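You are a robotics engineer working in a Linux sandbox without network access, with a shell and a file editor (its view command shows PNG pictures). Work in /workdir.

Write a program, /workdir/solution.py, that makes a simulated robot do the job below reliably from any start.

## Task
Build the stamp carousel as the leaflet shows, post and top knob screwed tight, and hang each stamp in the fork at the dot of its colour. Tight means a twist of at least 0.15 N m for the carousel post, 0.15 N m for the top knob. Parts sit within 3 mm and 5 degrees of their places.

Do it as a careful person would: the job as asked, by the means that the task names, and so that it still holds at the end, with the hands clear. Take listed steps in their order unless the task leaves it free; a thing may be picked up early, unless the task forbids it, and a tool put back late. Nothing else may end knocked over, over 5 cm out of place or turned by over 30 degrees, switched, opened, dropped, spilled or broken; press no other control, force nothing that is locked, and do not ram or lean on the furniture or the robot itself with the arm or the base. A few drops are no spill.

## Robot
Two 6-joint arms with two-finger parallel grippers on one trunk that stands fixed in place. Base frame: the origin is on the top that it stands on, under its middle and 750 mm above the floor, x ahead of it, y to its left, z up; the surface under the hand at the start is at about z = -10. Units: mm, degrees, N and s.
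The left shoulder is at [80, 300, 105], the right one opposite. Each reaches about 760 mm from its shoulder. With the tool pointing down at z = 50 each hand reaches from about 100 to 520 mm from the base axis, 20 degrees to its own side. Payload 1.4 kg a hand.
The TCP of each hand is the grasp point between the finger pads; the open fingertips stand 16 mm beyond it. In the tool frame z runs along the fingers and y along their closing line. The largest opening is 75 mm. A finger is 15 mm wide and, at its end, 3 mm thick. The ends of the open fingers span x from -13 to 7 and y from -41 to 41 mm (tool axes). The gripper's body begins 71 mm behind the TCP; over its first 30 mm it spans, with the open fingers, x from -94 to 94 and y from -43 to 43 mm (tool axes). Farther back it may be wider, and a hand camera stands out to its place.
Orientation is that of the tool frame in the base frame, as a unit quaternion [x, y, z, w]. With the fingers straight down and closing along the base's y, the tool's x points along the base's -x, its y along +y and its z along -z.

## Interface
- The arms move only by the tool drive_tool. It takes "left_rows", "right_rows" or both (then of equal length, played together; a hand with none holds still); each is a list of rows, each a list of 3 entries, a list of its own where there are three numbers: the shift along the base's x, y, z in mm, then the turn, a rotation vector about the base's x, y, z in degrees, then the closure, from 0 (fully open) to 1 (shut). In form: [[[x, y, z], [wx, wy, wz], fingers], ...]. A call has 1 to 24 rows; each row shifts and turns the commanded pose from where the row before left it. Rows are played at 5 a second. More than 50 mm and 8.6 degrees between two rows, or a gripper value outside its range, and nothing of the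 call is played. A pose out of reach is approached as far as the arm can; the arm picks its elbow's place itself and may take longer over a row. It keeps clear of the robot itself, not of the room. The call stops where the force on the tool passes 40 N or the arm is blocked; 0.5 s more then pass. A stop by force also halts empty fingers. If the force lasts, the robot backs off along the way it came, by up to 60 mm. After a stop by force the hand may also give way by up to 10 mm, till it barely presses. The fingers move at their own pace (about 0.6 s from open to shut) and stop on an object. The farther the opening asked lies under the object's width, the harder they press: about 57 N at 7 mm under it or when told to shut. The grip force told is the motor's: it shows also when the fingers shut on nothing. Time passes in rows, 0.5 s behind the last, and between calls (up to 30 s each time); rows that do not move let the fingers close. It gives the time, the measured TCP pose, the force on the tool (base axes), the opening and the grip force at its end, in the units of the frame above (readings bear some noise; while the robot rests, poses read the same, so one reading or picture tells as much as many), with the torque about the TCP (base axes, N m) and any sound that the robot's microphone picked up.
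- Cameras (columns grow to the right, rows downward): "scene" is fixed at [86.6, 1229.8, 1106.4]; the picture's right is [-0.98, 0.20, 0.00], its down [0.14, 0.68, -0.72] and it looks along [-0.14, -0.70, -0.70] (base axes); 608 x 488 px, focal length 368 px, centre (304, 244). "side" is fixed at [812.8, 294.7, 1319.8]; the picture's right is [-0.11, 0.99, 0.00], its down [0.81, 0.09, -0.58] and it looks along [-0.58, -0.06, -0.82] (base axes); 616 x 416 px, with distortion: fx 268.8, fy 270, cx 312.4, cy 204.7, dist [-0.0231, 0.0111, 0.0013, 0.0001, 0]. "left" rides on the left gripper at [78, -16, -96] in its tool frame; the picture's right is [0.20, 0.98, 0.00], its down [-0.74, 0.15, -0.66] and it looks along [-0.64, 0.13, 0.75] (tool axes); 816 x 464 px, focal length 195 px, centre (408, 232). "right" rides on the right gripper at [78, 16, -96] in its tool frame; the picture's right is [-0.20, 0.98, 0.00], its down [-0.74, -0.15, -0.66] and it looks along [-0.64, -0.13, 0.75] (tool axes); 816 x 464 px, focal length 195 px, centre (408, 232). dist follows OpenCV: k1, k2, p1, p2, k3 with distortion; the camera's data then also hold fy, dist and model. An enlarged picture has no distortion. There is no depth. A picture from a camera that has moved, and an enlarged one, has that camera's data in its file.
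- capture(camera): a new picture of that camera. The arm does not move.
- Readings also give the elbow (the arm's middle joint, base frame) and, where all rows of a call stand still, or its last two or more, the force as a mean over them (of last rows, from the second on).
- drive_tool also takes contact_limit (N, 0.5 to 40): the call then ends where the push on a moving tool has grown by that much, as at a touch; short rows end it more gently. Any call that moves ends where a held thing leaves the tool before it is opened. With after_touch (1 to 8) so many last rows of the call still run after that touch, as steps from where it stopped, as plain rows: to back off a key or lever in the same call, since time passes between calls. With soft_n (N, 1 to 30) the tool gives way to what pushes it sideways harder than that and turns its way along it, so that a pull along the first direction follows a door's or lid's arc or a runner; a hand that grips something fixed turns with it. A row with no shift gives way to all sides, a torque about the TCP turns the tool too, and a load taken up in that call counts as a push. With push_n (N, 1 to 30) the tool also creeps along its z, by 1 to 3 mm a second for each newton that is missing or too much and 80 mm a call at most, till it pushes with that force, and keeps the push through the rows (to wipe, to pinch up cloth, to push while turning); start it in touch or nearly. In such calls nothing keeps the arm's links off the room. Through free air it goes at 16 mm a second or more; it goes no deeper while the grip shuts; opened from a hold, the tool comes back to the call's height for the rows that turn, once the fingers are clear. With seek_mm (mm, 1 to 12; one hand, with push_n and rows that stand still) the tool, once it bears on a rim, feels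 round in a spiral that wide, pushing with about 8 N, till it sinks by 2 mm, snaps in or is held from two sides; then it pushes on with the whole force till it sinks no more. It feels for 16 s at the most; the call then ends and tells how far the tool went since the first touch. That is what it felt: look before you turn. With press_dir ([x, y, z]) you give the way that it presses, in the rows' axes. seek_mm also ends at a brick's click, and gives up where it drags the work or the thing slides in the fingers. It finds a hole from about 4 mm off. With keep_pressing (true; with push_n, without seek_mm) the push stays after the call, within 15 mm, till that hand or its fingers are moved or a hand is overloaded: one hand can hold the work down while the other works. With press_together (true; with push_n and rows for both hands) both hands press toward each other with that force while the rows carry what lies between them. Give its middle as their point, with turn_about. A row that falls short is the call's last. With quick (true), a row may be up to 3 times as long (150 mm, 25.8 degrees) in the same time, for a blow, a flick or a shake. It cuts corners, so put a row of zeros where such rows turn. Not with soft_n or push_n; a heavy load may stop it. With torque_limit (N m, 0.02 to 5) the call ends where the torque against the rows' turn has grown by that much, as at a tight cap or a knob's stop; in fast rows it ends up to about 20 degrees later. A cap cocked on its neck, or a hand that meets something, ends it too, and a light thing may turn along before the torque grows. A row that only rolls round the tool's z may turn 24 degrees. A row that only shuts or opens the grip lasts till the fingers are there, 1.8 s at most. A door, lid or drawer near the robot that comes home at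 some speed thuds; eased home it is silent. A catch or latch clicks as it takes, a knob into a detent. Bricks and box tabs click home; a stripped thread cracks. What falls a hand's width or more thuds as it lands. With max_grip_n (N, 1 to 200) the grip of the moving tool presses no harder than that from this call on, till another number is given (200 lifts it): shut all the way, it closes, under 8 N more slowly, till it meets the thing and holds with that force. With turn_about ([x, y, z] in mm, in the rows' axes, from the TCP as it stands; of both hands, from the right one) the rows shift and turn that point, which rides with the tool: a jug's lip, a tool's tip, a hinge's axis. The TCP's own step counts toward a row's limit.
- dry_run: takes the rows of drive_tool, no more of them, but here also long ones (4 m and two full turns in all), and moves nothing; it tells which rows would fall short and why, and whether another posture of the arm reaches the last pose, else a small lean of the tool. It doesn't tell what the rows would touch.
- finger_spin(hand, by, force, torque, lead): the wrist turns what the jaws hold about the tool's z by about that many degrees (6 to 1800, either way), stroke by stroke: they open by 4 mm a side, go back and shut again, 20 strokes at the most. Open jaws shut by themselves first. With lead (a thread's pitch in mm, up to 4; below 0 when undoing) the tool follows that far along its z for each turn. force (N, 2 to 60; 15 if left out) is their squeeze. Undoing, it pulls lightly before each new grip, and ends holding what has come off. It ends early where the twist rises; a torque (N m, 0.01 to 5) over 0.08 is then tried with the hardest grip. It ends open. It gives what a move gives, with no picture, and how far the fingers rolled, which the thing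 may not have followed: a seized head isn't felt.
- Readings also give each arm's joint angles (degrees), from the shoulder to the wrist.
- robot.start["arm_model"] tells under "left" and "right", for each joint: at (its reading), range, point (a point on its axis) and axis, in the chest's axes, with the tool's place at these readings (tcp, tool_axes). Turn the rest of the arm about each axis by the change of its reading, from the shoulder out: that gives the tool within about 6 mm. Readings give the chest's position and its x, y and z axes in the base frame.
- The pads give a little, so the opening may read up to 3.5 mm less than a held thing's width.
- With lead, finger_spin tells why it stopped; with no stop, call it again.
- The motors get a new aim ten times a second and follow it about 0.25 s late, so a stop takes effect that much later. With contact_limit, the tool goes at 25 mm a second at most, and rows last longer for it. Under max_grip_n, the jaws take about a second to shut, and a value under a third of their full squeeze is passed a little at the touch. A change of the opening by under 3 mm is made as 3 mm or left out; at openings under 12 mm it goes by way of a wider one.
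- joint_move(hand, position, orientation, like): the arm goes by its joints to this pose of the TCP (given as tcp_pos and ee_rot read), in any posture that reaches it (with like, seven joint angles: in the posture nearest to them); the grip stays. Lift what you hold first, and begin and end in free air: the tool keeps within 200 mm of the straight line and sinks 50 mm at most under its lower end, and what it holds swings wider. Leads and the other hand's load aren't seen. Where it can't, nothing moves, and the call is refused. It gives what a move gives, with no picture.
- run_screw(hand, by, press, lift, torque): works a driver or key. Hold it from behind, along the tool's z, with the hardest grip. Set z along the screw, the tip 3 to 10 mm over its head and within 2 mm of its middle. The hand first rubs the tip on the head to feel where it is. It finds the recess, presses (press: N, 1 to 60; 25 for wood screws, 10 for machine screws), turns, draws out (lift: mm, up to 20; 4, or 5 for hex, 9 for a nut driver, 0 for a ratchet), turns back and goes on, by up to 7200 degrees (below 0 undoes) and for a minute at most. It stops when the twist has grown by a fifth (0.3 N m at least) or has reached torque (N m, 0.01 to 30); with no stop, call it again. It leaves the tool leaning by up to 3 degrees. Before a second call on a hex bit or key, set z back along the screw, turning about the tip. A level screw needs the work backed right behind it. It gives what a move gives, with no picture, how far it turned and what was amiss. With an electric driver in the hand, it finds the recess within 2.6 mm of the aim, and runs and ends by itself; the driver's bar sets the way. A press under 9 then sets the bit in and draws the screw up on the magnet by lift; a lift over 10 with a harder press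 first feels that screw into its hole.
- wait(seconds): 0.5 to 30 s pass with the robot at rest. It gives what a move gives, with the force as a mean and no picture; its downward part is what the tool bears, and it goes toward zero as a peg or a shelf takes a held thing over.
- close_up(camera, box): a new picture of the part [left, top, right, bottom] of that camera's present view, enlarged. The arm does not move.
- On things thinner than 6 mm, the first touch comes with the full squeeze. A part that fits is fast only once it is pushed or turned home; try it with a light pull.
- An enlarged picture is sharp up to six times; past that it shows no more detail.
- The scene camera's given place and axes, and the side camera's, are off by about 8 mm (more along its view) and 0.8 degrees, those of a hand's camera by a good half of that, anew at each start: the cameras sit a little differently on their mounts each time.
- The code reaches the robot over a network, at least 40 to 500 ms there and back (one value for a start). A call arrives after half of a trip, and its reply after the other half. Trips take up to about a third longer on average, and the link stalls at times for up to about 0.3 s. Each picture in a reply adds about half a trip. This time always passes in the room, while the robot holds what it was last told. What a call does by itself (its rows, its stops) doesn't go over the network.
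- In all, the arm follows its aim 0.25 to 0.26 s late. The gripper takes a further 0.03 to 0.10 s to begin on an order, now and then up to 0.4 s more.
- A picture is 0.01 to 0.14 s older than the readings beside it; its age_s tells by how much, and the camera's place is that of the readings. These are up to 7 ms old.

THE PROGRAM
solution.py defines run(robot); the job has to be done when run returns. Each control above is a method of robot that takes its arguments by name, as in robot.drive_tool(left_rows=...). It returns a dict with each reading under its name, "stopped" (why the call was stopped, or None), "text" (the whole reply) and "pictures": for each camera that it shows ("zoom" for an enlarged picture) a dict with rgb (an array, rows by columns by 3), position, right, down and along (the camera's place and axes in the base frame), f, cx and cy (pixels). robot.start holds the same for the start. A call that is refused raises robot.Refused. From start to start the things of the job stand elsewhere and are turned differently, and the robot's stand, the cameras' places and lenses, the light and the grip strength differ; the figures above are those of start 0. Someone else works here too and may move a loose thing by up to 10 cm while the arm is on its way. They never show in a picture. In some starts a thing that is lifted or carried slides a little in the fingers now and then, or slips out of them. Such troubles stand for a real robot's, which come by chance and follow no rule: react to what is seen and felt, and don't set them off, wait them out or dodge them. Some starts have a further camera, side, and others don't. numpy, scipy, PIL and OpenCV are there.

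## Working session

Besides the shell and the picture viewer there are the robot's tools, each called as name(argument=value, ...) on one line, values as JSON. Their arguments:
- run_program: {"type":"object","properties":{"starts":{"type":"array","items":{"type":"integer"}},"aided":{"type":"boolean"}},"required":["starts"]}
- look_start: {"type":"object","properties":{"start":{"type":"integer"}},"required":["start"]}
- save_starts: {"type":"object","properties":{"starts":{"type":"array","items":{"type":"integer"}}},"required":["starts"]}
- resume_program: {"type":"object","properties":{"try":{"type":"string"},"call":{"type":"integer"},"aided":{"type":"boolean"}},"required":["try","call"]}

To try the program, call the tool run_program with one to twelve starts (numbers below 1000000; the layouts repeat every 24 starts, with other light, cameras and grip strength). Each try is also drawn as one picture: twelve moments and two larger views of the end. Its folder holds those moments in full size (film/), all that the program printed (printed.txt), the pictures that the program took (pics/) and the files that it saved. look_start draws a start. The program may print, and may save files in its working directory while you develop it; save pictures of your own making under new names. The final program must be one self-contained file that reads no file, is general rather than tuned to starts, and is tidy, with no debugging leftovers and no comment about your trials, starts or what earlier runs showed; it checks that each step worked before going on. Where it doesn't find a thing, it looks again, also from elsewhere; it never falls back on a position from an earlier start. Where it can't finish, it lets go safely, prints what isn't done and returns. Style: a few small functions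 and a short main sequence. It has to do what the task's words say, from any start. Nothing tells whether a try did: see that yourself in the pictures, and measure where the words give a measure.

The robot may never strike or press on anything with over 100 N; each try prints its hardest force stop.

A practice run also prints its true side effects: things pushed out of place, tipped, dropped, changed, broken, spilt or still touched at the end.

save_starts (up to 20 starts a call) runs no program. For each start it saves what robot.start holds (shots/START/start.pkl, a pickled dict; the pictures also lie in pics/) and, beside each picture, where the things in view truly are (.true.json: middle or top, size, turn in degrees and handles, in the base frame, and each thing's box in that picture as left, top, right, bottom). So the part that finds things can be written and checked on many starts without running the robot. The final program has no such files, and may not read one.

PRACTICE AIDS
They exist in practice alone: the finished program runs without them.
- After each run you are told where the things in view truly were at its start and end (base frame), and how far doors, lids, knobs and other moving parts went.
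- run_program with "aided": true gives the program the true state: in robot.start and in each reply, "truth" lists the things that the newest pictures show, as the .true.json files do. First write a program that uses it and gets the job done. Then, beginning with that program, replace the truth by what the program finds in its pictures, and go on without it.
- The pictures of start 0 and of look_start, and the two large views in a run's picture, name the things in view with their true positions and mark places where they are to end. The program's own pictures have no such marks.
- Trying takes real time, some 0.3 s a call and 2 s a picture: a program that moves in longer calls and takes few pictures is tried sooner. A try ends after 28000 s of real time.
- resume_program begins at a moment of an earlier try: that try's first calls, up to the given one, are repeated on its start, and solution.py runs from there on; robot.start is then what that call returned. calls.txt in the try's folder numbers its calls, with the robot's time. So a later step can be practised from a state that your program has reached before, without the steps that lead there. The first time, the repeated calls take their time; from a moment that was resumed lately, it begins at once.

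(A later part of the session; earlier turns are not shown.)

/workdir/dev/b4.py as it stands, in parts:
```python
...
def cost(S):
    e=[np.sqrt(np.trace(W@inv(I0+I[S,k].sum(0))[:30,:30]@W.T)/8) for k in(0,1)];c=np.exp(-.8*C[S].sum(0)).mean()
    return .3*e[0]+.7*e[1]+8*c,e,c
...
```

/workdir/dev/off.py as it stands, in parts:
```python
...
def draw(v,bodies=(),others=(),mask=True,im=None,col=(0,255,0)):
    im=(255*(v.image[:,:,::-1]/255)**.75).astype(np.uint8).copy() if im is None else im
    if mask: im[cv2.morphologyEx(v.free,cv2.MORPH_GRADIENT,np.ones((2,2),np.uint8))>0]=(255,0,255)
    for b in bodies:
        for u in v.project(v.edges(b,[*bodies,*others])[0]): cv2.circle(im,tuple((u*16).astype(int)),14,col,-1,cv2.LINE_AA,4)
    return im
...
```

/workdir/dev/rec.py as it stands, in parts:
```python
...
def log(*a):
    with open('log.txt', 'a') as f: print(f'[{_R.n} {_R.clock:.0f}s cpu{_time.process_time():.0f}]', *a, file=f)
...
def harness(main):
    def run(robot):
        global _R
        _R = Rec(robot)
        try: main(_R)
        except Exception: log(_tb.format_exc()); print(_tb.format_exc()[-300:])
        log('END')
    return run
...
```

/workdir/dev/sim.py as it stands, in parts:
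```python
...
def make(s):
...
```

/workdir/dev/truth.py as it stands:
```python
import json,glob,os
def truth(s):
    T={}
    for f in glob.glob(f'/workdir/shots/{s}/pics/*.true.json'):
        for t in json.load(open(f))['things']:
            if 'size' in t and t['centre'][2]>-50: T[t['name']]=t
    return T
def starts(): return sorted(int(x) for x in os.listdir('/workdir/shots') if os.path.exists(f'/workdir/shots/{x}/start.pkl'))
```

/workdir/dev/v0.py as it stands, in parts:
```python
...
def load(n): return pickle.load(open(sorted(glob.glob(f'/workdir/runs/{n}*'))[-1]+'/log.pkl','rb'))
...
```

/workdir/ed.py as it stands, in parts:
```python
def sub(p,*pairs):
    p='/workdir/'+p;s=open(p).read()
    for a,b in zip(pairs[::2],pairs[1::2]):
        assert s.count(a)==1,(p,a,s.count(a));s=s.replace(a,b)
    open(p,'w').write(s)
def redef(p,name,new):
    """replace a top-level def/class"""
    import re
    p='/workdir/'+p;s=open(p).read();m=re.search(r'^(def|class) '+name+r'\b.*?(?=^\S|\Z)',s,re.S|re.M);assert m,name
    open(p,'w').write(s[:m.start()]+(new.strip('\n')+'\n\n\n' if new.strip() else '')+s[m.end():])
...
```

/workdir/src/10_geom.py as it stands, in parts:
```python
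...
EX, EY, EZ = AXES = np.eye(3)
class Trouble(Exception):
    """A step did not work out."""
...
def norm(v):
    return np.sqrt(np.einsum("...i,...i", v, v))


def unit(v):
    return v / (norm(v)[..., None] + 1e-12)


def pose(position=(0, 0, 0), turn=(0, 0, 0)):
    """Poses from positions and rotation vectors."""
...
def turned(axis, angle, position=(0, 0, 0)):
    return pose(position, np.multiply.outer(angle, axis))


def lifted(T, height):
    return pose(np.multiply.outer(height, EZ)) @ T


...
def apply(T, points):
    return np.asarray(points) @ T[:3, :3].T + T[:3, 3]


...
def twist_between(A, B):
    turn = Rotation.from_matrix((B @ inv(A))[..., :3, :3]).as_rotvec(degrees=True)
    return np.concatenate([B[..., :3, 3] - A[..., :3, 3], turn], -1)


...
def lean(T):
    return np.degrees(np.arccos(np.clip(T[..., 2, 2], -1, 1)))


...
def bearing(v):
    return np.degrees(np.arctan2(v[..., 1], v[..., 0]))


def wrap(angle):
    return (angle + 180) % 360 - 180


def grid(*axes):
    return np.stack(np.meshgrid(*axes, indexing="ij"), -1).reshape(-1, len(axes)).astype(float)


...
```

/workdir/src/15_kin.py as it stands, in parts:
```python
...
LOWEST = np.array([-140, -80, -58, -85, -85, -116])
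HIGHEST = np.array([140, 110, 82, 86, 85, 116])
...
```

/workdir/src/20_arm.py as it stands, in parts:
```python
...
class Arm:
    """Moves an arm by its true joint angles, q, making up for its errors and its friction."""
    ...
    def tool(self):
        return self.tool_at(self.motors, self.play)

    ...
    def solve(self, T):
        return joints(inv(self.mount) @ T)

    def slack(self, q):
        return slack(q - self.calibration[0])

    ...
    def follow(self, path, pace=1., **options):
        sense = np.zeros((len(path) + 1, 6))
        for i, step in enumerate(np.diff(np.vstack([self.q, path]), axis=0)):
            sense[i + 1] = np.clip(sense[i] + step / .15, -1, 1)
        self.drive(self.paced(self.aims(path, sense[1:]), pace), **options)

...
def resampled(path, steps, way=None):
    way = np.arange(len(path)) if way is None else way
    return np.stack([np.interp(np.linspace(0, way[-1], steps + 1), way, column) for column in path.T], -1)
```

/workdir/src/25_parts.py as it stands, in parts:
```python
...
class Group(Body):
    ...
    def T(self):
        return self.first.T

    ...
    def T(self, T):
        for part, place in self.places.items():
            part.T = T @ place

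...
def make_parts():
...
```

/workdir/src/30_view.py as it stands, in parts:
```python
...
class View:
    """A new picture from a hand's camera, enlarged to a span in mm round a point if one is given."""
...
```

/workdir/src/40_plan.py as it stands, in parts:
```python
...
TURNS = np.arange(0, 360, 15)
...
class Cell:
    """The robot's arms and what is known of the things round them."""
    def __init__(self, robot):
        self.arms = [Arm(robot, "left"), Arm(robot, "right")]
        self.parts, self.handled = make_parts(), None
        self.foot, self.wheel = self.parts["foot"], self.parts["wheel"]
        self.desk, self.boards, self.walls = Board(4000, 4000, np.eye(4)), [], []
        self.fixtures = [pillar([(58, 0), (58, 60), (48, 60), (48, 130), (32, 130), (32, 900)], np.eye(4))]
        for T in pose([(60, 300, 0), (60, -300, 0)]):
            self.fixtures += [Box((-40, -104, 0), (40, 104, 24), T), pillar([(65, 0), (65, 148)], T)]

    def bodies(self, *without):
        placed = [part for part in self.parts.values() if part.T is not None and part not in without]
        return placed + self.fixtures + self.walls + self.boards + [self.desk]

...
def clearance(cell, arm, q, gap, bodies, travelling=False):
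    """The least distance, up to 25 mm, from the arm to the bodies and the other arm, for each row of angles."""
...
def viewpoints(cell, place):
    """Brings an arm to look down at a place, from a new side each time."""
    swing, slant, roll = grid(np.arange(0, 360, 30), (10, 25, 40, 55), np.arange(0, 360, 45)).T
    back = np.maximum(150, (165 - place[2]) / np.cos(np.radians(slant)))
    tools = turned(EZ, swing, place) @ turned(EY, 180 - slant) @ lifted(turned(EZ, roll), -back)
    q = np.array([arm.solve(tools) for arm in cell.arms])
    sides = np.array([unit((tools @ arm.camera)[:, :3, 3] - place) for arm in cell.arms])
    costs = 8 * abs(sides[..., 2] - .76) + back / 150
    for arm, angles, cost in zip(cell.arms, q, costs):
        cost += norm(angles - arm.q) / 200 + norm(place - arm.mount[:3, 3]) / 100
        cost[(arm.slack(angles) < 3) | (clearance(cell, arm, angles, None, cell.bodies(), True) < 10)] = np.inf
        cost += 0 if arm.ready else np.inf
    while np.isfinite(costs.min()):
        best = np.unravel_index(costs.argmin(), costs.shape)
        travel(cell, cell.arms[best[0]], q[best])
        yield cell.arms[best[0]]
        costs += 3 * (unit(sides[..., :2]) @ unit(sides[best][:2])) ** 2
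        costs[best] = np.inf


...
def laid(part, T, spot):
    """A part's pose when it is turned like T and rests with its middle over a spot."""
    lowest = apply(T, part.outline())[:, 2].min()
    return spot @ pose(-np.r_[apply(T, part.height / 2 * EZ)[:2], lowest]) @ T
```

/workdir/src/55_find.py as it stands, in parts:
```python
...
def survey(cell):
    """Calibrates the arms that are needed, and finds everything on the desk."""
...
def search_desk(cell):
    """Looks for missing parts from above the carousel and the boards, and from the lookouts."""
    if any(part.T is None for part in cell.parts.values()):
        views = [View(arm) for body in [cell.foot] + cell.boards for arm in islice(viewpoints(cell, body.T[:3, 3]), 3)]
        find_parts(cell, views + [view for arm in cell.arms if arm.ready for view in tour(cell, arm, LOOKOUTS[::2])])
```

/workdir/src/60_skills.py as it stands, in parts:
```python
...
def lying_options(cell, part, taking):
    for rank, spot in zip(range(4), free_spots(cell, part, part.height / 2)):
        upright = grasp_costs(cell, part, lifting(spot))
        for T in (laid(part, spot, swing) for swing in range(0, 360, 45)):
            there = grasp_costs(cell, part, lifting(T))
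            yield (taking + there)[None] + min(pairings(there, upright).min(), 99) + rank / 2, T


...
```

```bash
cd /workdir && for f in dev/rec.py dev/aid.py dev/f3.py dev/off.py dev/sim.py dev/simall.sh mk.sh lg.sh l.sh ed.py; do echo "### $f"; cat $f; done
```

```text
### dev/rec.py


# ================================================================ practice harness
import pickle as _pk, time as _time, traceback as _tb, os as _os
np.set_printoptions(precision=2, suppress=True, linewidth=250)
cv2.setNumThreads(1)
def log(*a):
    with open('log.txt', 'a') as f: print(f'[{_R.n} {_R.clock:.0f}s cpu{_time.process_time():.0f}]', *a, file=f)
class Rec:
    def __init__(s, robot):
        s.robot, s.start, s.Refused, s.n, s.clock, s.truth = robot, robot.start, robot.Refused, 0, robot.start['clock'], {}
        s.keep('start', {}, s.start)
    def keep(s, name, kw, r):
        s.clock = r.get('clock', s.clock); s.last = r
        for t in r.get('truth') or []:
            if 'centre' in t and t['centre'][2] > -50: s.truth[t['name']] = t
        slim = dict(r); slim['pictures'] = {k: {a: b for a, b in p.items() if a != 'rgb'} for k, p in (r.get('pictures') or {}).items()}
        with open('rec.pkl', 'ab') as f: _pk.dump((s.n, name, kw, slim), f)
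        extra = [l for l in r['text'].split('\n') if l and not l.startswith(('left_', 'right_', 'chest', 'head pan', 'clock', 'left joints allow', 'right joints allow'))]
        if extra and name not in ('capture', 'close_up', 'start'): log('TEXT', name, ' | '.join(extra)[:400])
    def __getattr__(s, name):
        def call(**kw):
            s.n += 1
            r = getattr(s.robot, name)(**kw); s.keep(name, kw, r); return r
        return call
def harness(main):
    def run(robot):
        global _R
        _R = Rec(robot)
        try: main(_R)
        except Exception: log(_tb.format_exc()); print(_tb.format_exc()[-300:])
        log('END')
    return run
def draw(v, bodies=(), others=()):
    im = (255 * (v.image[:, :, ::-1] / 255) ** .75).astype(np.uint8).copy()
    im[cv2.morphologyEx(v.free, cv2.MORPH_GRADIENT, np.ones((2, 2), np.uint8)) > 0] = (255, 0, 255)
    for b in bodies:
        for u in v.project(v.edges(b, [*bodies, *others])[0]): cv2.circle(im, tuple((u * 16).astype(int)), 14, (0, 255, 0), -1, cv2.LINE_AA, 4)
    return im
### dev/aid.py

NAMES = {'foot': 'carousel foot', 'post': 'carousel post', 'collar': 'brass collar', 'wheel': 'stamp wheel', 'spacer': 'nylon spacer', 'knob': 'top knob'}
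def true_of(name):
    return _R.truth.get(NAMES.get(name)) or next((t for n, t in _R.truth.items() if n.endswith('stamp') and name.endswith('stamp') and n.split()[0] == name.split()[0]), None)
def tr(*names):
    return ' '.join(f"{n}:{t['centre']} y{t['yaw']} t{t['tilt']}" for n in names if (t := true_of(n)))
def true_pose(cell, n):
    t = true_of(n); return cell.G @ turned(EZ, t['yaw'] - 90 * (n == 'wheel'), (*t['centre'][:2], t['foot_top_z'][0]))
def gauge(cell):
    P = cell.parts; f, w = true_of('foot'), true_of('wheel')
    a = wrap(bearing(P['wheel'].T[:3, 3] - P['foot'].T[:3, 3]) - bearing(np.subtract(w['centre'], f['centre'])))
    cell.G = turned(EZ, a, P['foot'].T[:3, 3]) @ pose(-np.array([*f['centre'][:2], f['foot_top_z'][0]]))
def aided_survey(cell):
    views = look_round(cell, cell.arms[0]); P = cell.parts; gauge(cell); _R.cell = cell
    find_desk(cell, views); find_furnishings(cell, views)
    if P['foot'].T[1, 3] < 60: views += look_round(cell, cell.arms[1])
    for n, p in P.items():
        if p.T is None and (t := true_of(n)) and t['tilt'] < 5: p.T = true_pose(cell, n)
    P['foot'].mounted = True
    log('calib', [a.calibration for a in cell.arms], 'gauge', twist_between(np.eye(4), cell.G))


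_k = [0]
def spy(name, after):
    f = globals()[name]
    def g(*a, **k):
        before = a[0][0].T if name == 'fit' else None
        r = f(*a, **k); after(r, before, *a, **k); return r
    globals()[name] = g
def _err(b):
    t = 'cell' in vars(_R) and hasattr(b, 'name') and true_of(b.name)
    return f"err {(b.middle - apply(_R.cell.G, t['centre'])).round()} y{wrap(bearing(b.T[:3, 0]) - bearing(true_pose(_R.cell, b.name)[:3, 0])) * (type(b) != Part):.0f} t{t['tilt']}" if t else ''
def _fitlog(r, before, bodies, views, spread, others=(), *a, **k):
    _k[0] += 1; n = getattr(bodies[-1], 'name', 'box'); _os.makedirs('fits', exist_ok=True)
    log(f'fit#{_k[0]}', n, f'{r[0]:.2f}', 'at', bodies[0].T[:3, 3].round(1), f'lean {lean(bodies[0].T):.1f}', 'moved', twist_between(before, bodies[0].T).round(1), _err(bodies[-1]))
    for i, v in enumerate(views[-2:]): cv2.imwrite(f'fits/{_k[0]:03d}{"ab"[i]}_{n.split()[0]}_{r[0]:.2f}.jpg', draw(v, bodies, others))
    with open('fits.pkl', 'ab') as f: _pk.dump((_k[0], [(getattr(b, 'name', 'box'), b.T) for b in bodies], [(v.n, v.T, v.tool, v.gap) for v in views], r[0], [(b.name, b.T) for b in others if hasattr(b, 'name')]), f)
spy('fit', _fitlog)
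_vi = View.__init__
def _vinit(s, *a, **k): _vi(s, *a, **k); s.n = _R.n
View.__init__ = _vinit
def _settle(s, goal, *a, **k):
    n = _R.n; m = twist_between(s.tool, goal); r = _se(s, goal, *a, **k); log('settle', m, '->', twist_between(s.tool, goal), 'calls', _R.n - n); return r
_ro = Arm.rock
def _rock(s, goal): _ro(s, goal); log('rock', _tb.extract_stack()[-2].name, s.tool[:3, 3].round(1), twist_between(goal, s.tool).round(1), np.round(_R.last[s.name + '_wrist_force']), s.gap)
Arm.rock = _rock
spy('cheapest', lambda r, _, c, costs: log('grasp', r[1].name, r[2], r[3], f'cost {costs.min():.0f}'))
def traced(name):
    f = globals()[name]
    def g(*a, **k):
        part = next((x for x in a if isinstance(x, Part)), None) or a[0].load; r = f(*a, **k); log('did', name, tr(part.name)); return r
    globals()[name] = g
for _n in ('pick', 'set_aside', 'stack_on', 'screw', 'hang'): traced(_n)
_dr = Arm.drive
def _drive(s, aims, *a, **k):
    m0, a0 = s.motors, s.aim; r = _dr(s, aims, *a, **k)
    with open('drives.pkl', 'ab') as f: _pk.dump(dict(n=_R.n, arm=s.name, m0=m0, a0=a0, m=s.motors, a=s.aim, k=len(aims), load=s.load and s.load.name, by=[x.name for x in _tb.extract_stack()[-5:-1]], tool=s.tool, gap=s.gap, F=_R.last[s.name + '_wrist_force'], T=_R.last[s.name + '_wrist_torque']), f)
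    return r
Arm.drive = _drive
### dev/f3.py

@harness
def run(robot):
    cell = Cell(robot); aided_survey(cell)
    for step, name in steps():
        part = cell.parts[name]
        for k in range(2):
            try:
                step(cell, part); break
            except Trouble as e:
                log('TROUBLE', e, [x.name for x in _tb.extract_tb(e.__traceback__) if len(x.name) > 2]); print(name, e)
                if any(a.load for a in cell.arms) or k: return
                if part.mounted: break
                for a in cell.arms:
                    if a.ready: View(a)
                for p in cell.loose(): p.T = true_pose(cell, p.name)
### dev/off.py
import sys,glob,pickle,os,json,time
sys.path.insert(0,'/workdir');sys.path.insert(0,'/workdir/dev')
for f in sorted(glob.glob('/workdir/src/*.py')): exec(compile(open(f).read(),f,'exec'))
from mont import mont
np.set_printoptions(precision=2,suppress=True,linewidth=220)
def oldlog(n): return pickle.load(open(sorted(glob.glob(f'/workdir/runs/{n}*'))[-1]+'/log.pkl','rb'))
class Fake:
    def __init__(s,l):
        n=l['cam'];s.l=l;s.start={n+'_tcp_pos':l['p'],n+'_ee_rot':Rotation.from_matrix(l['R']).as_quat(),n+'_finger_gap':l['gap']}
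    def capture(s,camera): return {'pictures':{camera:s.l}}
def oldview(l): return View(Arm(Fake(l),l['cam']))
def draw(v,bodies=(),others=(),mask=True,im=None,col=(0,255,0)):
    im=(255*(v.image[:,:,::-1]/255)**.75).astype(np.uint8).copy() if im is None else im
    if mask: im[cv2.morphologyEx(v.free,cv2.MORPH_GRADIENT,np.ones((2,2),np.uint8))>0]=(255,0,255)
    for b in bodies:
        for u in v.project(v.edges(b,[*bodies,*others])[0]): cv2.circle(im,tuple((u*16).astype(int)),14,col,-1,cv2.LINE_AA,4)
    return im
def records(run):
    d=sorted(glob.glob(f'/workdir/runs/{run}'))[-1];R=[]
    with open(d+'/rec.pkl','rb') as f:
        while 1:
            try:R.append(pickle.load(f))
            except EOFError:break
    files=[f for f in sorted(glob.glob(d+'/pics/*.png'),key=lambda f:int(os.path.basename(f).split('_')[0]))]
    shots=[p for n,name,kw,r in R[1:] for p in r['pictures'].values()]
    for p,f in zip(shots,files[len(files)-len(shots):]):p['file']=f
    for k,p in R[0][3]['pictures'].items():p['file']=d+f'/pics/000_{k}.png'
    return R
def withrgb(r): return dict(r,pictures={k:dict(p,rgb=cv2.imread(p['file'])[:,:,::-1].copy()) for k,p in r['pictures'].items()})
def tp(r,n):return pose(r[n+'_tcp_pos'],Rotation.from_quat(r[n+'_ee_rot']).as_rotvec(degrees=True))
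def cp(p):return pose(p['position'],Rotation.from_matrix(np.array([p['right'],p['down'],p['along']]).T).as_rotvec(degrees=True))
def truths(R):
    T={}
    for n,name,kw,r in R:
        for t in r.get('truth') or []:
            if 'centre' in t and t['centre'][2]>-50:T.setdefault(t['name'],t)
    return T
class Stills:
    """serves the recorded pictures of one standstill"""
    def __init__(s,R): s.start=withrgb(R[0][3])
    def capture(s,camera): return withrgb(s.now[0][1])
    def close_up(s,camera,box): return withrgb(min([x for x in s.now if 'box' in x[0]],key=lambda x:abs(np.array(x[0]['box'])-box).sum())[1]) if len(s.now)>1 else {'pictures':{'zoom':s.capture(camera)['pictures'][camera]}}
def refine_shape(make,p0,sigma,items,reaches=(2,1.5,1,.7,.5,.5,.4)):
    """items: [views, T, spread, others]"""
    p=np.array(p0,float);sigma=np.array(sigma,float)
    for mm in reaches:
        H=np.diag(1/sigma**2);g=H@(p0-p);sh=[]
        for it in items:
            views,T,spread,others=it;b=make(p);b.T=T;sh.append(fit([b],views,spread,others,reach=max(mm,.5))[0]);T=it[1]=b.T;rows=[]
            for v in views:
                step=max(6/v.scale(T[:3,3]),norm(b.bounds[1]-b.bounds[0])/150)*1.0137;eye=apply(inv(T),v.eye)
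                P,A=joined(b.edges(eye,step));ok=v.shows(apply(T,P),[b,*others]);Pw=apply(T,P)[ok];Aw=A[ok]@T[:3,:3].T
                px=np.clip(mm*v.scale(T[:3,3]),2,30);off,clear,J=v.match(Pw,Aw,T[:3,3],px);uv,nn=v.trace(Pw,Aw);K=[]
                for i in range(len(p)):
                    P2=joined(make(p+1e-4*np.eye(len(p))[i]).edges(eye,step))[0]
                    K.append(((v.project(apply(T,P2)[ok])-uv)*nn).sum(1)*1e4 if len(P2)==len(P) else 0*off)
                w=np.sqrt(clear/(px/4)**2/(1+(off/(px/4))**2)/6);rows.append(w[:,None]*np.c_[J,np.array(K).T,off])
            M=np.vstack(rows);M=M.T@M;M[:6,:6]+=np.diag(1/np.square(spread,dtype=float));S=M[6:,6:]-M[6:,:6]@np.linalg.solve(M[:6,:6],M[:6,6:])
            H+=S[:-1,:-1];g+=S[:-1,-1]
        p+=np.linalg.solve(H,g)*1.3
    print('shape',p,'+-',np.sqrt(np.diag(inv(H))),'share',np.mean(sh).round(2),len(sh));return p
def loadall(f):
    R=[]
    with open(f,'rb') as g:
        while 1:
            try:R.append(pickle.load(g))
            except EOFError:return R
class FixedArm:
    def __init__(s,pic,T,tool,gap):s.robot=s;s.name='x';s.balance=1;s.pic=pic;s.motors=s.play=None;s.gap=gap;s.camera=inv(tool)@T;s.t=tool
    def capture(s,camera):return {'pictures':{'x':s.pic}}
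    def tool_at(s,*a):return s.t
_RC={}
def view_of(run,n,T,tool,gap):
    if run not in _RC:_RC[run]={x[0]:x[3] for x in records(run)}
    return View(FixedArm(list(withrgb(_RC[run][n])['pictures'].values())[0],T,tool,gap))
def fits_of(runs,name,minshare=0):
    for run in runs:
        for k,bodies,views,share,others in loadall(sorted(glob.glob(f'/workdir/runs/{run}'))[-1]+'/fits.pkl'):
            for n,T in bodies:
                if n.endswith(name) and share>=minshare:
                    P=make_parts();O=[]
                    for m,U in others+bodies:
                        if m in P and m!=n:P[m].T=U;O.append(P[m])
                    yield run,k,[view_of(run,*v) for v in views[-2:]],T,O
def crop(v,b,im,m=1.25):
    u=v.project(apply(b.T,grid(*b.bounds.T)));c=(u.min(0)+u.max(0))/2;h=int(np.ptp(u,axis=0).max()/2*m)
    return cv2.getRectSubPix(im,(2*h,2*h),tuple(map(float,c)))
def replay_survey(run):
    """calibrated whole views of a recorded survey (cached)"""
    cache=f'/workdir/runs/{run}/survey.pkl';R=records(run);rob=Stills(R);cell=Cell(rob);P=cell.parts
    if not os.path.exists(cache):
        stands=[];out=[]
        for n,name,kw,r in R[1:]:
            if name=='capture':stands.append([])
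            if r['pictures'] and stands:stands[-1].append((kw,r,n))
        for arm in cell.arms:
            n=arm.name;M=inv(tp(R[0][3],n))@cp(R[0][3]['pictures'][n]);fing=None;S=[];VV=[]
            for st in [s for s in stands if s[0][0]['camera']==n][:9]:
                st=[x for x in st if x[2]<st[0][2]+4]+[(R[st[0][2]-1][2],R[st[0][2]-1][3],0)]*(R[st[0][2]-1][1]=='close_up')
                rob.now=st;m=joints(inv(arm.nominal_mount)@cp(list(st[-1][1]['pictures'].values())[0])@inv(M));arm.play=np.clip(m-arm.motors,-1,1);arm.motors=m
                if fing is None:fing=sight_fingers(arm);calibrate(arm,fing,[],[])
                v=View(arm);VV.append(v);v.n=st[0][2]
                S+=filter(None,[sight_landmark(arm,v,b,sp) for b,sp in((P['wheel'],spot_wheel),(P['foot'],spot_foot))])
                v.state=(joints(inv(arm.nominal_mount)@cp(st[0][1]['pictures'][n])@inv(M)),arm.play)
                calibrate(arm,fing,S,[b for b in(P['wheel'],P['foot']) if b.T is not None and n=='left'])
            for v in VV:v.locate();out.append((v.n,v.T,v.tool,v.gap))
            print(run,n,[(s.body.name[0],twist_between(s.body.T,arm.tool_at(*s.state)@arm.camera@s.seen)[2].round(1)) for s in S])
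        pickle.dump((out,P['wheel'].T,P['foot'].T),open(cache,'wb'))
    out,P['wheel'].T,P['foot'].T=pickle.load(open(cache,'rb'));T=truths(R);f,w=T['carousel foot'],T['stamp wheel']
    a=wrap(bearing(P['wheel'].T[:3,3]-P['foot'].T[:3,3])-bearing(np.subtract(w['centre'],f['centre'])))
    G=turned(EZ,a,P['foot'].T[:3,3])@pose(-np.array([*f['centre'][:2],f['foot_top_z'][0]]))
    for t in T.values():t['at']=apply(G,t['centre']);t['turn']=t['yaw']+a
    views=[view_of(run,*v) for v in out]
    for v,o in zip(views,out):v.arm.name=list(_RC[run][o[0]]['pictures'])[0]
    for arm in cell.arms:
        V=[v for v in views if v.arm.name==arm.name]
        if V:arm.balance=130/np.ma.median(colours_at(V,apply(P['wheel'].T,circle(4*EZ,56,9)[0])),(0,1)).filled(130)
        for v in V:v.image*=arm.balance
    _RC.clear();return cell,views,T
def zooms(run,name):
    D=pickle.load(open(f'/workdir/runs/{run}/out.pkl','rb'));V=[]
    for n,arm,v in D['views']:
        if n==name:V.append(view_of(run,*v));V[-1].image*=D['balance'][arm];V[-1].arm.name=arm
    t=D['truth'].get(name)
    if t:
        t['at']=apply(D['G'],t['centre']);t['T']=D['G']@turned(EZ,t['yaw'],(*t['centre'][:2],t['foot_top_z'][0]))
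    return V,t
### dev/sim.py
"""planner-only simulation on true layouts"""
from off import *
import off,traceback
from truth import truth,starts
NAMES={'foot':'carousel foot','post':'carousel post','collar':'brass collar','wheel':'stamp wheel','spacer':'nylon spacer','knob':'top knob'}
class Rob: pass
def drive(s,aims,pace=1.,rest=4,**o):
    s.motors=s.aim=np.array(aims[-1]);s.gap=s.opening if s.opening else getattr(s,'w',0);s.twist=.1 if o.get('max_grip_n',200)<100 or pace==1 else .5
    if s.load:s.load.T=s.tool@s.load.in_hand
Arm.drive=drive;Arm.lead=lambda s,q,sense:0*q+1e-6*sense
Arm.settle=lambda s,g,t=0:s.follow(s.solve(g)[None])
for f in('refit','refit_stack','measure_load','check_round','look_at_stack','check_seat'):setattr(off,f,lambda *a,**k:None)
out=[];_r=off.reach_for;_s=off.set_aside;_t=off.travel
def rf(cell,arm,part,hold):
    arm.w=part.width;r=_r(cell,arm,part,hold);out.append(f"{arm.name[0].upper()}{180-np.degrees(np.arctan2(-hold[2,0],hold[2,2]))%360:.0f}");return r
off.reach_for=rf
def sa(cell,part,*a):out.append('('+part.name[:3]);_s(cell,part,*a);out.append(')')
off.set_aside=sa
def make(s):
    T=truth(s);rob=Rob();rob.start=pickle.load(open(f'/workdir/shots/{s}/start.pkl','rb'));cell=Cell(rob);rng=np.random.default_rng(s)
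    z0=T['carousel foot']['foot_top_z'][0]
    for n,p in cell.parts.items():
        t=T.get(NAMES.get(n)) or next((t for m,t in T.items() if m.endswith('stamp') and n.endswith('stamp') and m.split()[0]==n.split()[0]),None)
        if not t:continue
        ax=(EY if t['tilt']>90 and 'stamp' in n else EX)*rng.choice([-1,1])
        p.T=turned(EZ,t['yaw']-90*(n=='wheel'),np.array(t['centre'])-z0*EZ)@turned(ax,t['tilt'])@pose(-p.height/2*EZ)
    K=cell.parts['wheel'].T@turned(EZ,90);K[2,3]=8;y=bearing(K[:3,0]);y=min((-90,-139,180,-180),key=lambda a:abs(a-y))
    cell.boards=[Board(230,270,K@pose((18.5,-26,0))),Board(150,250,K@pose((473.5,-38,0)))]
    D=turned(EZ,y,apply(K,(268,-40,-8)));cell.desk=Board(1200,800,D);cell.walls=[Box((0,-2000,0),(500,2000,2000),D@turned(EZ,a)@pose(d*EX)) for a,d in((90,400),(180,600))]
    L=T.get('carousel leaflet');cell.fixtures.append(Leaflet((turned(EZ,L['yaw'],(*L['centre'][:2],0))@pose(-96.5*EY) if L else D@pose((0,190,0)))@turned(EX,-26.7)))
    cell.parts['foot'].mounted=True
    for a in cell.arms:
        a.calibration[3,2]=-z0
        if a.name=='left' or cell.parts['foot'].T[1,3]<60:a.ready=True;a.berth=PARKED;a.motors=PARKED.copy()
    return cell
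if __name__=='__main__':
  for s in [int(x) for x in sys.argv[1:]] or starts():
    cell=make(s);out.clear();t0=time.time()
    for step,n in steps():
        p=cell.parts[n];out.append(' '+(n[:3] if step is not screw else '@')+':')
        if p.T is None:continue
        try:step(cell,p)
        except Trouble as e:
            out.append(f'!!{e} {[x.name for x in traceback.extract_tb(e.__traceback__)][2:]}')
            if step is not hang:break
            for a in cell.arms:a.load=None;a.motors=a.berth.copy()
            p.T=None
    print(s,''.join(out),f'{time.time()-t0:.0f}s',flush=True)
### dev/simall.sh
a=("$@"); h=$((${#a[@]}/2)); export OMP_NUM_THREADS=1 OPENBLAS_NUM_THREADS=1
(python3 sim.py ${a[@]:0:$h} > /tmp/a.txt 2>&1 &  python3 sim.py ${a[@]:$h} >/tmp/b.txt 2>&1; wait); cat /tmp/a.txt /tmp/b.txt | sed -E 's/ [a-z@]+:([LR](0|8|16|24|32|-12))?( |$)/ /g; s/ [a-z@]+:([LR](0|8|16|24|32|-12))?( |$)/ /g; s/ [a-z@]+:([LR](0|8|16|24|32|-12))?( |$)/ /g;s/ [a-z@]+:([LR](0|8|16|24|32|-12))?( |$)/ /g;s/ [a-z@]+:([LR](0|8|16|24|32|-12))?( |$)/ /g'
### mk.sh
#!/bin/bash
cd /workdir; cat "$@" > solution.py; python3 -m py_compile solution.py
### lg.sh
#!/bin/bash
sed -n '/calib/,$p' /workdir/runs/$1/log.txt | tr -s ' ' | grep -v '^ \[' | sed 's/\.0\b//g; s/ cpu[0-9]*//; s/\[ /[/g; s/, /,/g' | cut -c1-${2:-260}
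### l.sh
#!/bin/bash
# l.sh RUN pattern before after
./lg.sh $1 ${5:-150} | sed 's/ [0-9]*s\]/]/; s/-0\.\([] ]\)/0\1/g; s/\.\([] ]\)/\1/g' | grep -E -m${6:-9} -B${3:-0} -A${4:-0} "$2"
### ed.py
def sub(p,*pairs):
    p='/workdir/'+p;s=open(p).read()
    for a,b in zip(pairs[::2],pairs[1::2]):
        assert s.count(a)==1,(p,a,s.count(a));s=s.replace(a,b)
    open(p,'w').write(s)
def redef(p,name,new):
    """replace a top-level def/class"""
    import re
    p='/workdir/'+p;s=open(p).read();m=re.search(r'^(def|class) '+name+r'\b.*?(?=^\S|\Z)',s,re.S|re.M);assert m,name
    open(p,'w').write(s[:m.start()]+(new.strip('\n')+'\n\n\n' if new.strip() else '')+s[m.end():])
def method(p,name,new,nth=0):
    """replace a method"""
    import re
    p='/workdir/'+p;s=open(p).read();m=list(re.finditer(r'^    def '+name+r'\b.*?\n(?=\n    \S|\n\n|\n*\Z)',s,re.S|re.M))[nth]
    open(p,'w').write(s[:m.start()]+(new.strip('\n')+'\n'+s[m.end():] if new.strip() else s[m.end()+1:]))
```

```bash
cd /workdir && python3 - <<'E'
from ed import *
sub('src/40_plan.py','self.parts, self.handled = make_parts(), None','self.parts, self.handled, self.upset = make_parts(), None, False')
sub('src/60_skills.py','for T in (laid(part, spot, swing) for swing in range(0, 360, 45)):','for T in laid(part, part.T, spot @ turned(EZ, TURNS[::3])):')
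E
cp dev/aid.py dev/aid_old.py
cat > dev/aid.py <<'E'

NAMES = {'foot': 'carousel foot', 'post': 'carousel post', 'collar': 'brass collar', 'wheel': 'stamp wheel', 'spacer': 'nylon spacer', 'knob': 'top knob'}
def true_of(name):
    return _R.truth.get(NAMES.get(name)) or next((t for n, t in _R.truth.items() if n.endswith('stamp') and name.endswith('stamp') and n.split()[0] == name.split()[0]), None)
def tr(*names):
    return ' '.join(f"{n}:{t['centre']} y{t['yaw']} t{t['tilt']}" for n in names if (t := true_of(n)))
def true_pose(n):
    t = true_of(n); return _S['G'] @ turned(EZ, t['yaw'] - 90 * (n == 'wheel'), (*t['centre'][:2], t['foot_top_z'][0]))
_S = dict(G=None, k=0, quiet=0, tried=[], votes=[])
def gauge(cell):
    f, w = true_of('foot'), true_of('wheel')
    if f and w and _S['G'] is None:
        a = wrap(bearing(cell.wheel.T[:3, 3] - cell.foot.T[:3, 3]) - bearing(np.subtract(w['centre'], f['centre'])))
        _S['G'] = turned(EZ, a, cell.foot.T[:3, 3]) @ pose(-np.array([*f['centre'][:2], f['foot_top_z'][0]]))
def around(name):
    def deco(g):
        f = globals()[name]; globals()[name] = lambda *a, **k: g(f, *a, **k)
    return deco
def _by(n=2): return [x.name for x in _tb.extract_stack() if x.name[0] not in '_<'][-n:]
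def _err(b, T=None):
    b = getattr(b, 'first', b); T = b.T if T is None else T
    t = _S['G'] is not None and hasattr(b, 'name') and true_of(b.name)
    return f"err {(apply(T, b.height / 2 * EZ) - apply(_S['G'], t['centre'])).round()} y{wrap(bearing(T[:3, 0]) - bearing(true_pose(b.name)[:3, 0])) * (type(b) != Part):.0f} t{t['tilt']}" if t else ''
def _note(what, share, before, body, views, others=()):
    _S['k'] += 1; k = _S['k']; ps = list(getattr(body, 'places', [body])); n = getattr(ps[0], 'name', 'box'); _os.makedirs('fits', exist_ok=True)
    log(f'#{k}', what, n, f'{share:.2f}', 'at', body.T[:3, 3].round(1), f'lean {lean(body.T):.1f}', 'moved', twist_between(before, body.T).round(1), _err(body))
    for i, v in enumerate(views[-2:]): cv2.imwrite(f'fits/{k:03d}{"ab"[i]}_{n.split()[0]}_{share:.2f}.jpg', draw(v, [body], others))
    with open('fits.pkl', 'ab') as f: _pk.dump((k, [(getattr(b, 'name', 'box'), b.T) for b in ps], [(v.n, v.T, v.tool, v.gap) for v in views], share, [(b.name, b.T) for b in others if hasattr(b, 'name')], what, before, [v.arm.balance for v in views]), f)
@around('fit')
def _f(f, body, views, spread, others=(), *a, **k):
    before = body.T; r = f(body, views, spread, others, *a, **k)
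    if not _S['quiet']: _note(_by(1)[0], r[0], before, body, views, others)
    return r
@around('track')
def _f(f, body, view, stages, spread, others=(), *a, **k):
    before = body.T; _S['quiet'] += 1
    try: r = f(body, view, stages, spread, others, *a, **k)
    finally: _S['quiet'] -= 1
    if not _S['quiet']: _note(_by(1)[0], r, before, body, [view], others)
    return r
@around('try_pose')
def _f(f, part, views, guess, others):
    _S['quiet'] += 1
    try: r = f(part, views, guess, others)
    finally: _S['quiet'] -= 1
    _S['tried'].append((_R.n, r, views)); return r
@around('label_vote')
def _f(f, *a):
    r = f(*a); _S['votes'].append(round(float(r), 2)); return r
@around('examine')
def _f(f, cell, part, place):
    _S['tried'], _S['votes'] = [], []; T = f(cell, part, place); t = _S['G'] is not None and true_of(part.name)
    log('examine', part.name, place.round(), 'off', t and norm((place - apply(_S['G'], t['centre']))[:2]).round(), 'FOUND ' + _err(part, T) + f' lean {lean(T):.0f}' if T is not None else 'no', 'votes', _S['votes'])
    for n in sorted({x[0] for x in _S['tried']}):
        L = sorted([x for x in _S['tried'] if x[0] == n], key=lambda x: -x[1][0]); ghost = copy.copy(part)
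        log('  tried', ' '.join(f'{x[1][0]:.2f}/{lean(x[1][1]):.0f}' for x in L[:7]))
        for v, ghost.T in zip(L[0][2], L[0][1][2]): _note('examine', L[0][1][0], ghost.T, ghost, [v])
    return T
@around('look_round')
def _f(f, cell, arm):
    r = f(cell, arm); gauge(cell); _S['cell'] = cell; log('calib', arm.name, arm.calibration.round(2).tolist()); return r
def _state(cell, what):
    robots = [a.robot for a in cell.arms]
    for a in cell.arms: a.robot = None
    def plain(o):
        if isinstance(o, (Body, Arm, Cell)): return ('obj', type(o).__name__, id(o), {k: plain(v) for k, v in vars(o).items()})
        if isinstance(o, list): return [plain(x) for x in o]
        if isinstance(o, dict): return {k: plain(v) for k, v in o.items()}
        return o
    with open('states.pkl', 'ab') as f: _pk.dump((_R.n, what, plain(cell), _S['G']), f)
    for a, r in zip(cell.arms, robots): a.robot = r
def revive(s, robot, made=None):
    made = {} if made is None else made
    if isinstance(s, tuple) and len(s) == 4 and isinstance(s[0], str) and s[0] == 'obj':
        if s[2] not in made:
            o = made[s[2]] = object.__new__(globals()[s[1]]); vars(o).update(revive(s[3], robot, made))
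            if s[1] == 'Arm': o.robot = robot
        return made[s[2]]
    if isinstance(s, list): return [revive(x, robot, made) for x in s]
    if isinstance(s, dict): return {k: revive(v, robot, made) for k, v in s.items()}
    return s
@around('find_parts')
def _f(f, cell, views):
    _state(cell, ('find_parts', [(v.n, v.T, v.tool, v.gap, v.arm.balance) for v in views])); log('find_parts', len(views), [n for n, p in cell.parts.items() if p.T is None]); return f(cell, views)
@around('cheapest')
def _f(f, cell, costs):
    r = f(cell, costs); log('grasp', _by(1)[0], r[1].name, r[2], r[3], f'cost {costs.min():.0f}'); return r
for _n in ('install', 'recover'):
    @around(_n)
    def _f(f, cell, part, _n=_n):
        _state(cell, (_n, part.name)); log('BEGIN', _n, part.name); r = f(cell, part); log('DONE', _n, tr(part.name)); return r
_vi = View.__init__
def _vinit(s, *a, **k): _vi(s, *a, **k); s.n = _R.n
View.__init__ = _vinit
_ro = Arm.rock
def _rock(s, goal): _ro(s, goal); log('rock', _by(1)[0], s.tool[:3, 3].round(1), twist_between(goal, s.tool).round(1), np.round(_R.last[s.name + '_wrist_force']), s.gap)
Arm.rock = _rock
def _trouble(s, *a): Exception.__init__(s, *a); log('TROUBLE', *a, _by(7))
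Trouble.__init__ = _trouble
_dr = Arm.drive
def _drive(s, aims, *a, **k):
    m0, a0 = s.motors, s.aim; r = _dr(s, aims, *a, **k)
    with open('drives.pkl', 'ab') as f: _pk.dump(dict(n=_R.n, arm=s.name, m0=m0, a0=a0, m=s.motors, a=s.aim, k=len(aims), load=s.load and s.load.name, by=_by(4), tool=s.tool, gap=s.gap, F=_R.last[s.name + '_wrist_force'], T=_R.last[s.name + '_wrist_torque']), f)
    return r
Arm.drive = _drive
E
cat > dev/full.py <<'E'
run = harness(run)
E
cat > dev/surv.py <<'E'
@harness
def run(robot):
    cell = Cell(robot); survey(cell); search_desk(cell); _state(cell, ('end',))
    print('missing', [n for n, p in cell.parts.items() if p.T is None])
E
cat > dev/j1.py <<'E'
from sim import *
# viewpoints feasibility
for s in map(int,sys.argv[1:]):
    cell=make(s);res=[];t0=time.time()
    for n,p in cell.parts.items():
        if p.T is None: continue
        k=0;zs=[]
        try:
            for arm in islice(viewpoints(cell,p.middle),3):
                k+=1;e=(arm.tool@arm.camera)[:3,3]-p.middle;zs.append((arm.name[0],int(arm.tool[2,3]),int(norm(e)),int(bearing(e)),int(np.degrees(np.arcsin(unit(e)[2])))))
        except Trouble as e: zs.append(str(e))
        res.append(f'{n[:6]} '+' '.join('/'.join(map(str,z)) if isinstance(z,tuple) else z for z in zs))
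    print(s,f'{time.time()-t0:.0f}s',*res,sep='\n  ')
E
cd dev && python3 j1.py 0 5
```

```text
0
  2s
  foot l/164/275/155/48 l/165/275/-126/53 l/165/275/124/48
  post l/165/280/136/50 l/165/280/-144/48 l/165/280/105/50
  collar l/165/283/125/48 l/165/283/-144/48 l/165/283/135/50
  wheel l/164/271/135/49 l/164/271/-144/48 l/165/271/-95/52
  spacer l/165/283/-85/49 l/165/284/-175/48 l/165/284/-114/48
  knob l/165/276/-114/48 l/165/276/155/48 l/165/276/-133/49
  red st l/165/277/86/50 l/172/259/145/52 l/171/259/45/48
  blue s l/165/259/105/48 l/165/259/-174/47 l/166/258/125/47
  green  l/165/278/95/48 l/165/278/45/49 no free way for the arm
  yellow 
  purple l/173/259/45/48 l/174/259/125/47 l/173/259/174/52
  white  l/174/258/-154/52 l/165/274/116/50 l/173/259/-174/47
  orange l/173/259/125/47 l/173/259/45/48 l/174/259/145/52
  black  l/166/258/165/49 l/165/259/75/48 l/166/259/-174/47
5
  1s
  foot r/165/275/-155/48 r/165/275/-95/48 r/165/275/144/48
  post l/174/259/148/50 r/174/259/-118/50 l/195/259/165/48
  wheel l/165/270/-163/49 l/165/270/105/49 l/165/271/165/49
  spacer l/165/276/165/49 l/165/276/75/49 l/165/275/125/48
  knob l/165/268/165/49 l/165/267/105/49 l/168/259/-141/65
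  red st r/174/259/164/48 r/173/258/94/52 r/174/259/-135/48
  blue s r/165/259/-105/48 r/165/259/164/48 r/166/259/-125/47
  green  r/174/260/-165/48 r/173/260/114/47 r/174/259/-135/48
  yellow r/173/260/-155/47 r/174/259/144/47 r/173/259/-146/56
  purple r/173/259/164/48 r/173/258/94/52 r/174/259/-165/48
  white  r/166/259/-135/48 r/165/260/144/47 r/165/259/-105/48
  orange 
  black  r/165/260/-105/48 r/166/259/164/48 r/166/259/-135/48
```

```bash
cd /workdir/dev && cat > j2.py <<'E'
from sim import *
for s,n in ((0,'yellow stamp'),(5,'orange stamp'),(0,'green stamp')):
    cell=make(s);place=cell.parts[n].middle;print(s,n,place)
    swing, slant, roll = grid(np.arange(0, 360, 30), (10, 25, 40, 55), np.arange(0, 360, 45)).T
    back = np.maximum(150, (165 - place[2]) / np.cos(np.radians(slant)))
    tools = turned(EZ, swing, place) @ turned(EY, 180 - slant) @ lifted(turned(EZ, roll), -back)
    for arm in cell.arms:
        q=arm.solve(tools);ok=arm.slack(q)>3;print(arm.name,ok.sum(),arm.slack(q).max(),clearance(cell,arm,q,None,cell.bodies(),True)[ok].round(), q[arm.slack(q).argmax()])
E
python3 j2.py
```

```text
0 yellow stamp [145. 152.  38.]
left 3 5.561790553576117 [8. 5. 5.] [-58.27 -47.76  33.75  79.44  -1.35   1.28]
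right 65 49.199896301397004 [ -4.  -4. -59. -48. -43. -49. -66. -51. -18. -29. -53. -52. -28. -21. -17. -20.  18.  13.  25. -39. -26.  -6. -20. -34. -30. -78. -65. -51. -62. -30. -56. -77. -87.  25.  25.  25.   5.  25.  25.  25.  25.  25. -11.
   4.  25.  25.  25.  25.  21.  21.  25.  25.  25.  25.  25.  25.  25.  25.  25.  25.  25.  25.  25.  16.   8.] [ 77.82 -11.05  25.99  35.8    8.4  -53.89]
5 orange stamp [ 149. -443.   30.]
left 12 53.82265074553741 [-58. -32. -16. -11.  -7. -34. -92. -94. -66. -55. -34. -62.] [-82.04  23.32  -4.18  16.16  -6.97  48.93]
right 3 5.4045525009216675 [ 1. -2. -2.] [-53.77 -48.33  34.32  79.6   -3.21   5.38]
0 green stamp [147. -95.  11.]
left 72 42.185682008913645 [ 25.  25.  25.  25.  25.  25.  25.  25.  25.  25.  25.  25.  25.  25.  25.  25.  25.   5.  25.  25.  25.   6.  -9.  25.  25.  25.  25.  16.  18.  25.  25.  25.  25.  22. -15.  15.  25.  25.  25.  25.   5. -13.  25.
  25.  12. -16. -47. -57.  -3.  -4. -31. -63. -72. -48.   4.  -1.  13.   3.  25. -14.  25. -37. -30. -51. -52. -77. -14. -77. -65. -59. -66. -78.] [-72.21 -28.36  37.07  42.81 -11.92  58.33]
right 47 14.24050855687969 [ 25. -12.   7.  25.  25.  25.  13.   7.  25.  25.  25.  22.   2.  13.  25.  25.  25.  25.  25.  25.  25.  25.  18. -16.  14.  25. -14.  25.  25.  25.  25.  25.  25.  25.  25.  25.  21.  25.  25.  25.  25.  25.  25.
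  25.  25.  25.  25.] [ 71.51 -39.07  34.03  70.76  -4.15  10.77]
```

```bash
cd /workdir && python3 - <<'E'
from ed import *
redef('src/40_plan.py','travel','''
def detours(arm, goal):
    """Paths to the goal angles that rise ever higher and draw in ever more."""
    lifts = grid((0, 10, 22, 45), (0, 15, 35)) @ [(0, 0, -1, 1, 0, 0), (0, -1, 1, 0, 0, 0)]
    for inward in (0, .5, 1):
        for first, second in sorted(((a, b) for a in lifts for b in lifts), key=lambda ab: np.abs(ab).sum()):
            up, over = np.clip([arm.q + first, goal + second], LOWEST, HIGHEST + arm.calibration[0].clip(max=0))
            corners = np.array([arm.q, up, inward * arm.berth + (1 - inward) * (up + over) / 2, over, goal])
            yield resampled(corners, 48, np.r_[0, np.cumsum(norm(np.diff(corners, axis=0)) + 1e-6)])[1:]


def travel(cell, arm, goal):
    """Takes the arm to the goal angles by the shortest detour that keeps clear."""
    best, other = (np.inf, None), cell.other(arm)
    if abs(other.q - other.berth).max() > 8 and goal is not arm.berth:
        travel(cell, other, other.berth)
    gap, bodies = max(arm.gap, arm.opening), cell.bodies(arm.load)
    ends = np.minimum(clearance(cell, arm, np.array([arm.q, goal]), gap, bodies, True) - 2, 14)
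    needed = np.interp(np.arange(48), [0, 9, 38, 47], [ends[0], 14, 14, ends[1]])
    for path in detours(arm, goal):
        lack = (needed - clearance(cell, arm, path, gap, bodies, True)).max()
        if lack < best[0] - .5 or lack <= 0:
            best = lack, path
        if lack <= 0:
            break
    if best[0] > 10:
        raise Trouble("no free way for the arm")
    arm.bias, arm.haven = arm.bias / 2, None
    arm.follow(best[1], .8 if arm.load else 1.)
    arm.haven = arm.tool
''')
sub('src/40_plan.py','''    swing, slant, roll = grid(np.arange(0, 360, 30), (10, 25, 40, 55), np.arange(0, 360, 45)).T
''','''    swing, slant, roll, skew = grid(TURNS[::2], (10, 25, 40, 55), TURNS[::3], (-35, 0, 35)).T
''','lifted(turned(EZ, roll), -back)\n','lifted(turned(EZ, roll), -back) @ turned(EX, skew)\n','+ back / 150\n','+ back / 150 + abs(skew) / 100\n',
'''        cost[(arm.slack(angles) < 3) | (clearance(cell, arm, angles, None, cell.bodies(), True) < 10)] = np.inf
        cost += 0 if arm.ready else np.inf
''','''        cramped = clearance(cell, arm, angles, None, cell.bodies(), True) < 14
        cost[cramped | (arm.slack(angles) < 3) | (tools[:, 2, 2] > -.5) | (not arm.ready)] = np.inf
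''')
E
cd dev && python3 j1.py 0 5 13 20
```

```text
0
  1s
  foot l/164/275/155/48 l/165/275/-126/53 l/165/275/124/48
  post l/165/280/136/50 l/165/280/-144/48 l/165/280/105/50
  collar l/165/283/125/48 l/165/283/-144/48 l/165/283/135/50
  wheel l/164/271/135/49 l/164/271/-144/48 l/166/243/117/54
  spacer l/164/285/166/50 l/165/284/-114/48 l/165/285/-84/48
  knob l/165/276/-114/48 l/165/276/155/48 l/165/276/-133/49
  red st l/165/277/86/50 l/172/259/145/52 l/171/259/45/48
  blue s l/165/259/105/48 l/165/259/-174/47 l/166/243/46/53
  green  l/165/278/46/50 l/165/277/113/53 l/165/262/21/44
  yellow l/173/243/47/53 l/173/255/145/53 l/174/243/76/53
  purple l/174/258/75/49 l/173/259/174/52 l/174/259/125/47
  white  l/174/259/134/49 l/173/258/-154/52 l/174/259/74/48
  orange l/173/258/45/49 l/174/259/125/47 l/165/257/3/43
  black  l/166/260/74/48 l/166/259/165/48 l/166/259/104/48
5
  1s
  foot r/165/275/-155/48 r/165/275/-95/48 r/165/275/144/48
  post l/174/259/148/50 r/174/259/-118/50 l/195/259/165/48
  wheel l/165/270/-163/49 l/165/270/105/49 l/165/271/165/49
  spacer l/165/276/165/49 l/165/276/75/49 l/165/275/125/48
  knob l/165/268/165/49 l/165/267/105/49 l/165/251/45/54
  red st r/174/259/164/48 r/173/258/94/52 r/174/259/-135/48
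  blue s r/165/259/-105/48 r/165/259/164/48 r/166/259/-125/47
  green  r/174/260/-165/48 r/173/260/114/47 r/174/259/-135/48
  yellow r/173/260/-155/47 r/174/243/-76/53 r/174/259/164/48
  purple r/173/259/134/48 r/173/259/-155/47 r/174/259/94/52
  white  r/166/259/124/52 r/165/285/-145/50 r/166/259/154/52
  orange r/165/254/64/53 r/178/243/152/54 r/166/255/33/53
  black  r/166/260/154/52 r/165/259/-125/47 r/165/259/124/52
13
  3s
  foot l/165/274/155/48 l/165/275/-126/53 l/165/275/105/49
  post l/164/277/106/49 l/165/277/-174/48 l/165/248/87/55
  collar l/164/277/106/49 l/165/276/-163/49 l/165/276/135/49
  wheel l/164/272/135/49 l/164/272/-144/48 l/165/244/117/54
  spacer l/164/277/136/49 l/165/277/-133/49 l/165/277/165/50
  knob l/164/277/165/49 l/165/277/-114/48 l/165/277/135/49
  red st l/173/258/45/49 l/174/259/135/48 l/174/259/74/48
  blue s l/173/259/75/48 l/174/259/165/48 l/174/259/104/48
  green  l/174/259/105/48 l/174/259/45/48 l/174/259/155/47
  yellow l/166/258/165/49 l/166/259/75/48 l/166/259/-174/47
  purple l/173/259/155/47 l/174/259/74/48 l/173/254/-154/53
  white  l/165/277/-175/48 l/165/278/94/48 l/165/278/155/48
  orange l/173/259/125/47 l/173/259/45/48 l/174/259/175/52
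  black  l/165/259/-155/52 l/166/259/125/47 l/166/255/-133/46
20
  4s
  foot l/164/275/155/48 l/165/270/-122/54 l/165/275/125/48
  post l/195/259/135/49 l/174/259/-151/50 l/194/259/105/48
  collar l/165/276/125/48 l/165/276/-144/48 l/165/276/135/49
  wheel l/165/271/135/49 l/164/272/-144/48 l/165/244/117/54
  spacer l/164/285/166/50 l/164/285/-114/48 l/165/268/141/45
  knob l/164/268/135/49 l/165/269/-134/49 l/165/268/165/49
  red st l/173/258/45/49 l/174/259/125/47 l/174/259/145/52
  blue s l/173/259/155/47 l/173/259/75/48 l/173/259/175/52
  green  l/165/274/146/50 l/174/259/65/47 l/174/259/175/52
  yellow l/174/259/135/48 l/174/255/-153/53 l/173/259/75/48
  purple l/165/277/34/48 l/165/307/113/50 l/165/260/-16/55
  white  l/171/260/75/48 l/172/259/165/48 l/172/259/104/48
  orange l/165/242/-13/54 l/166/255/76/46 l/166/243/16/53
  black  l/165/272/135/49 l/165/256/44/54 l/165/272/105/49
```

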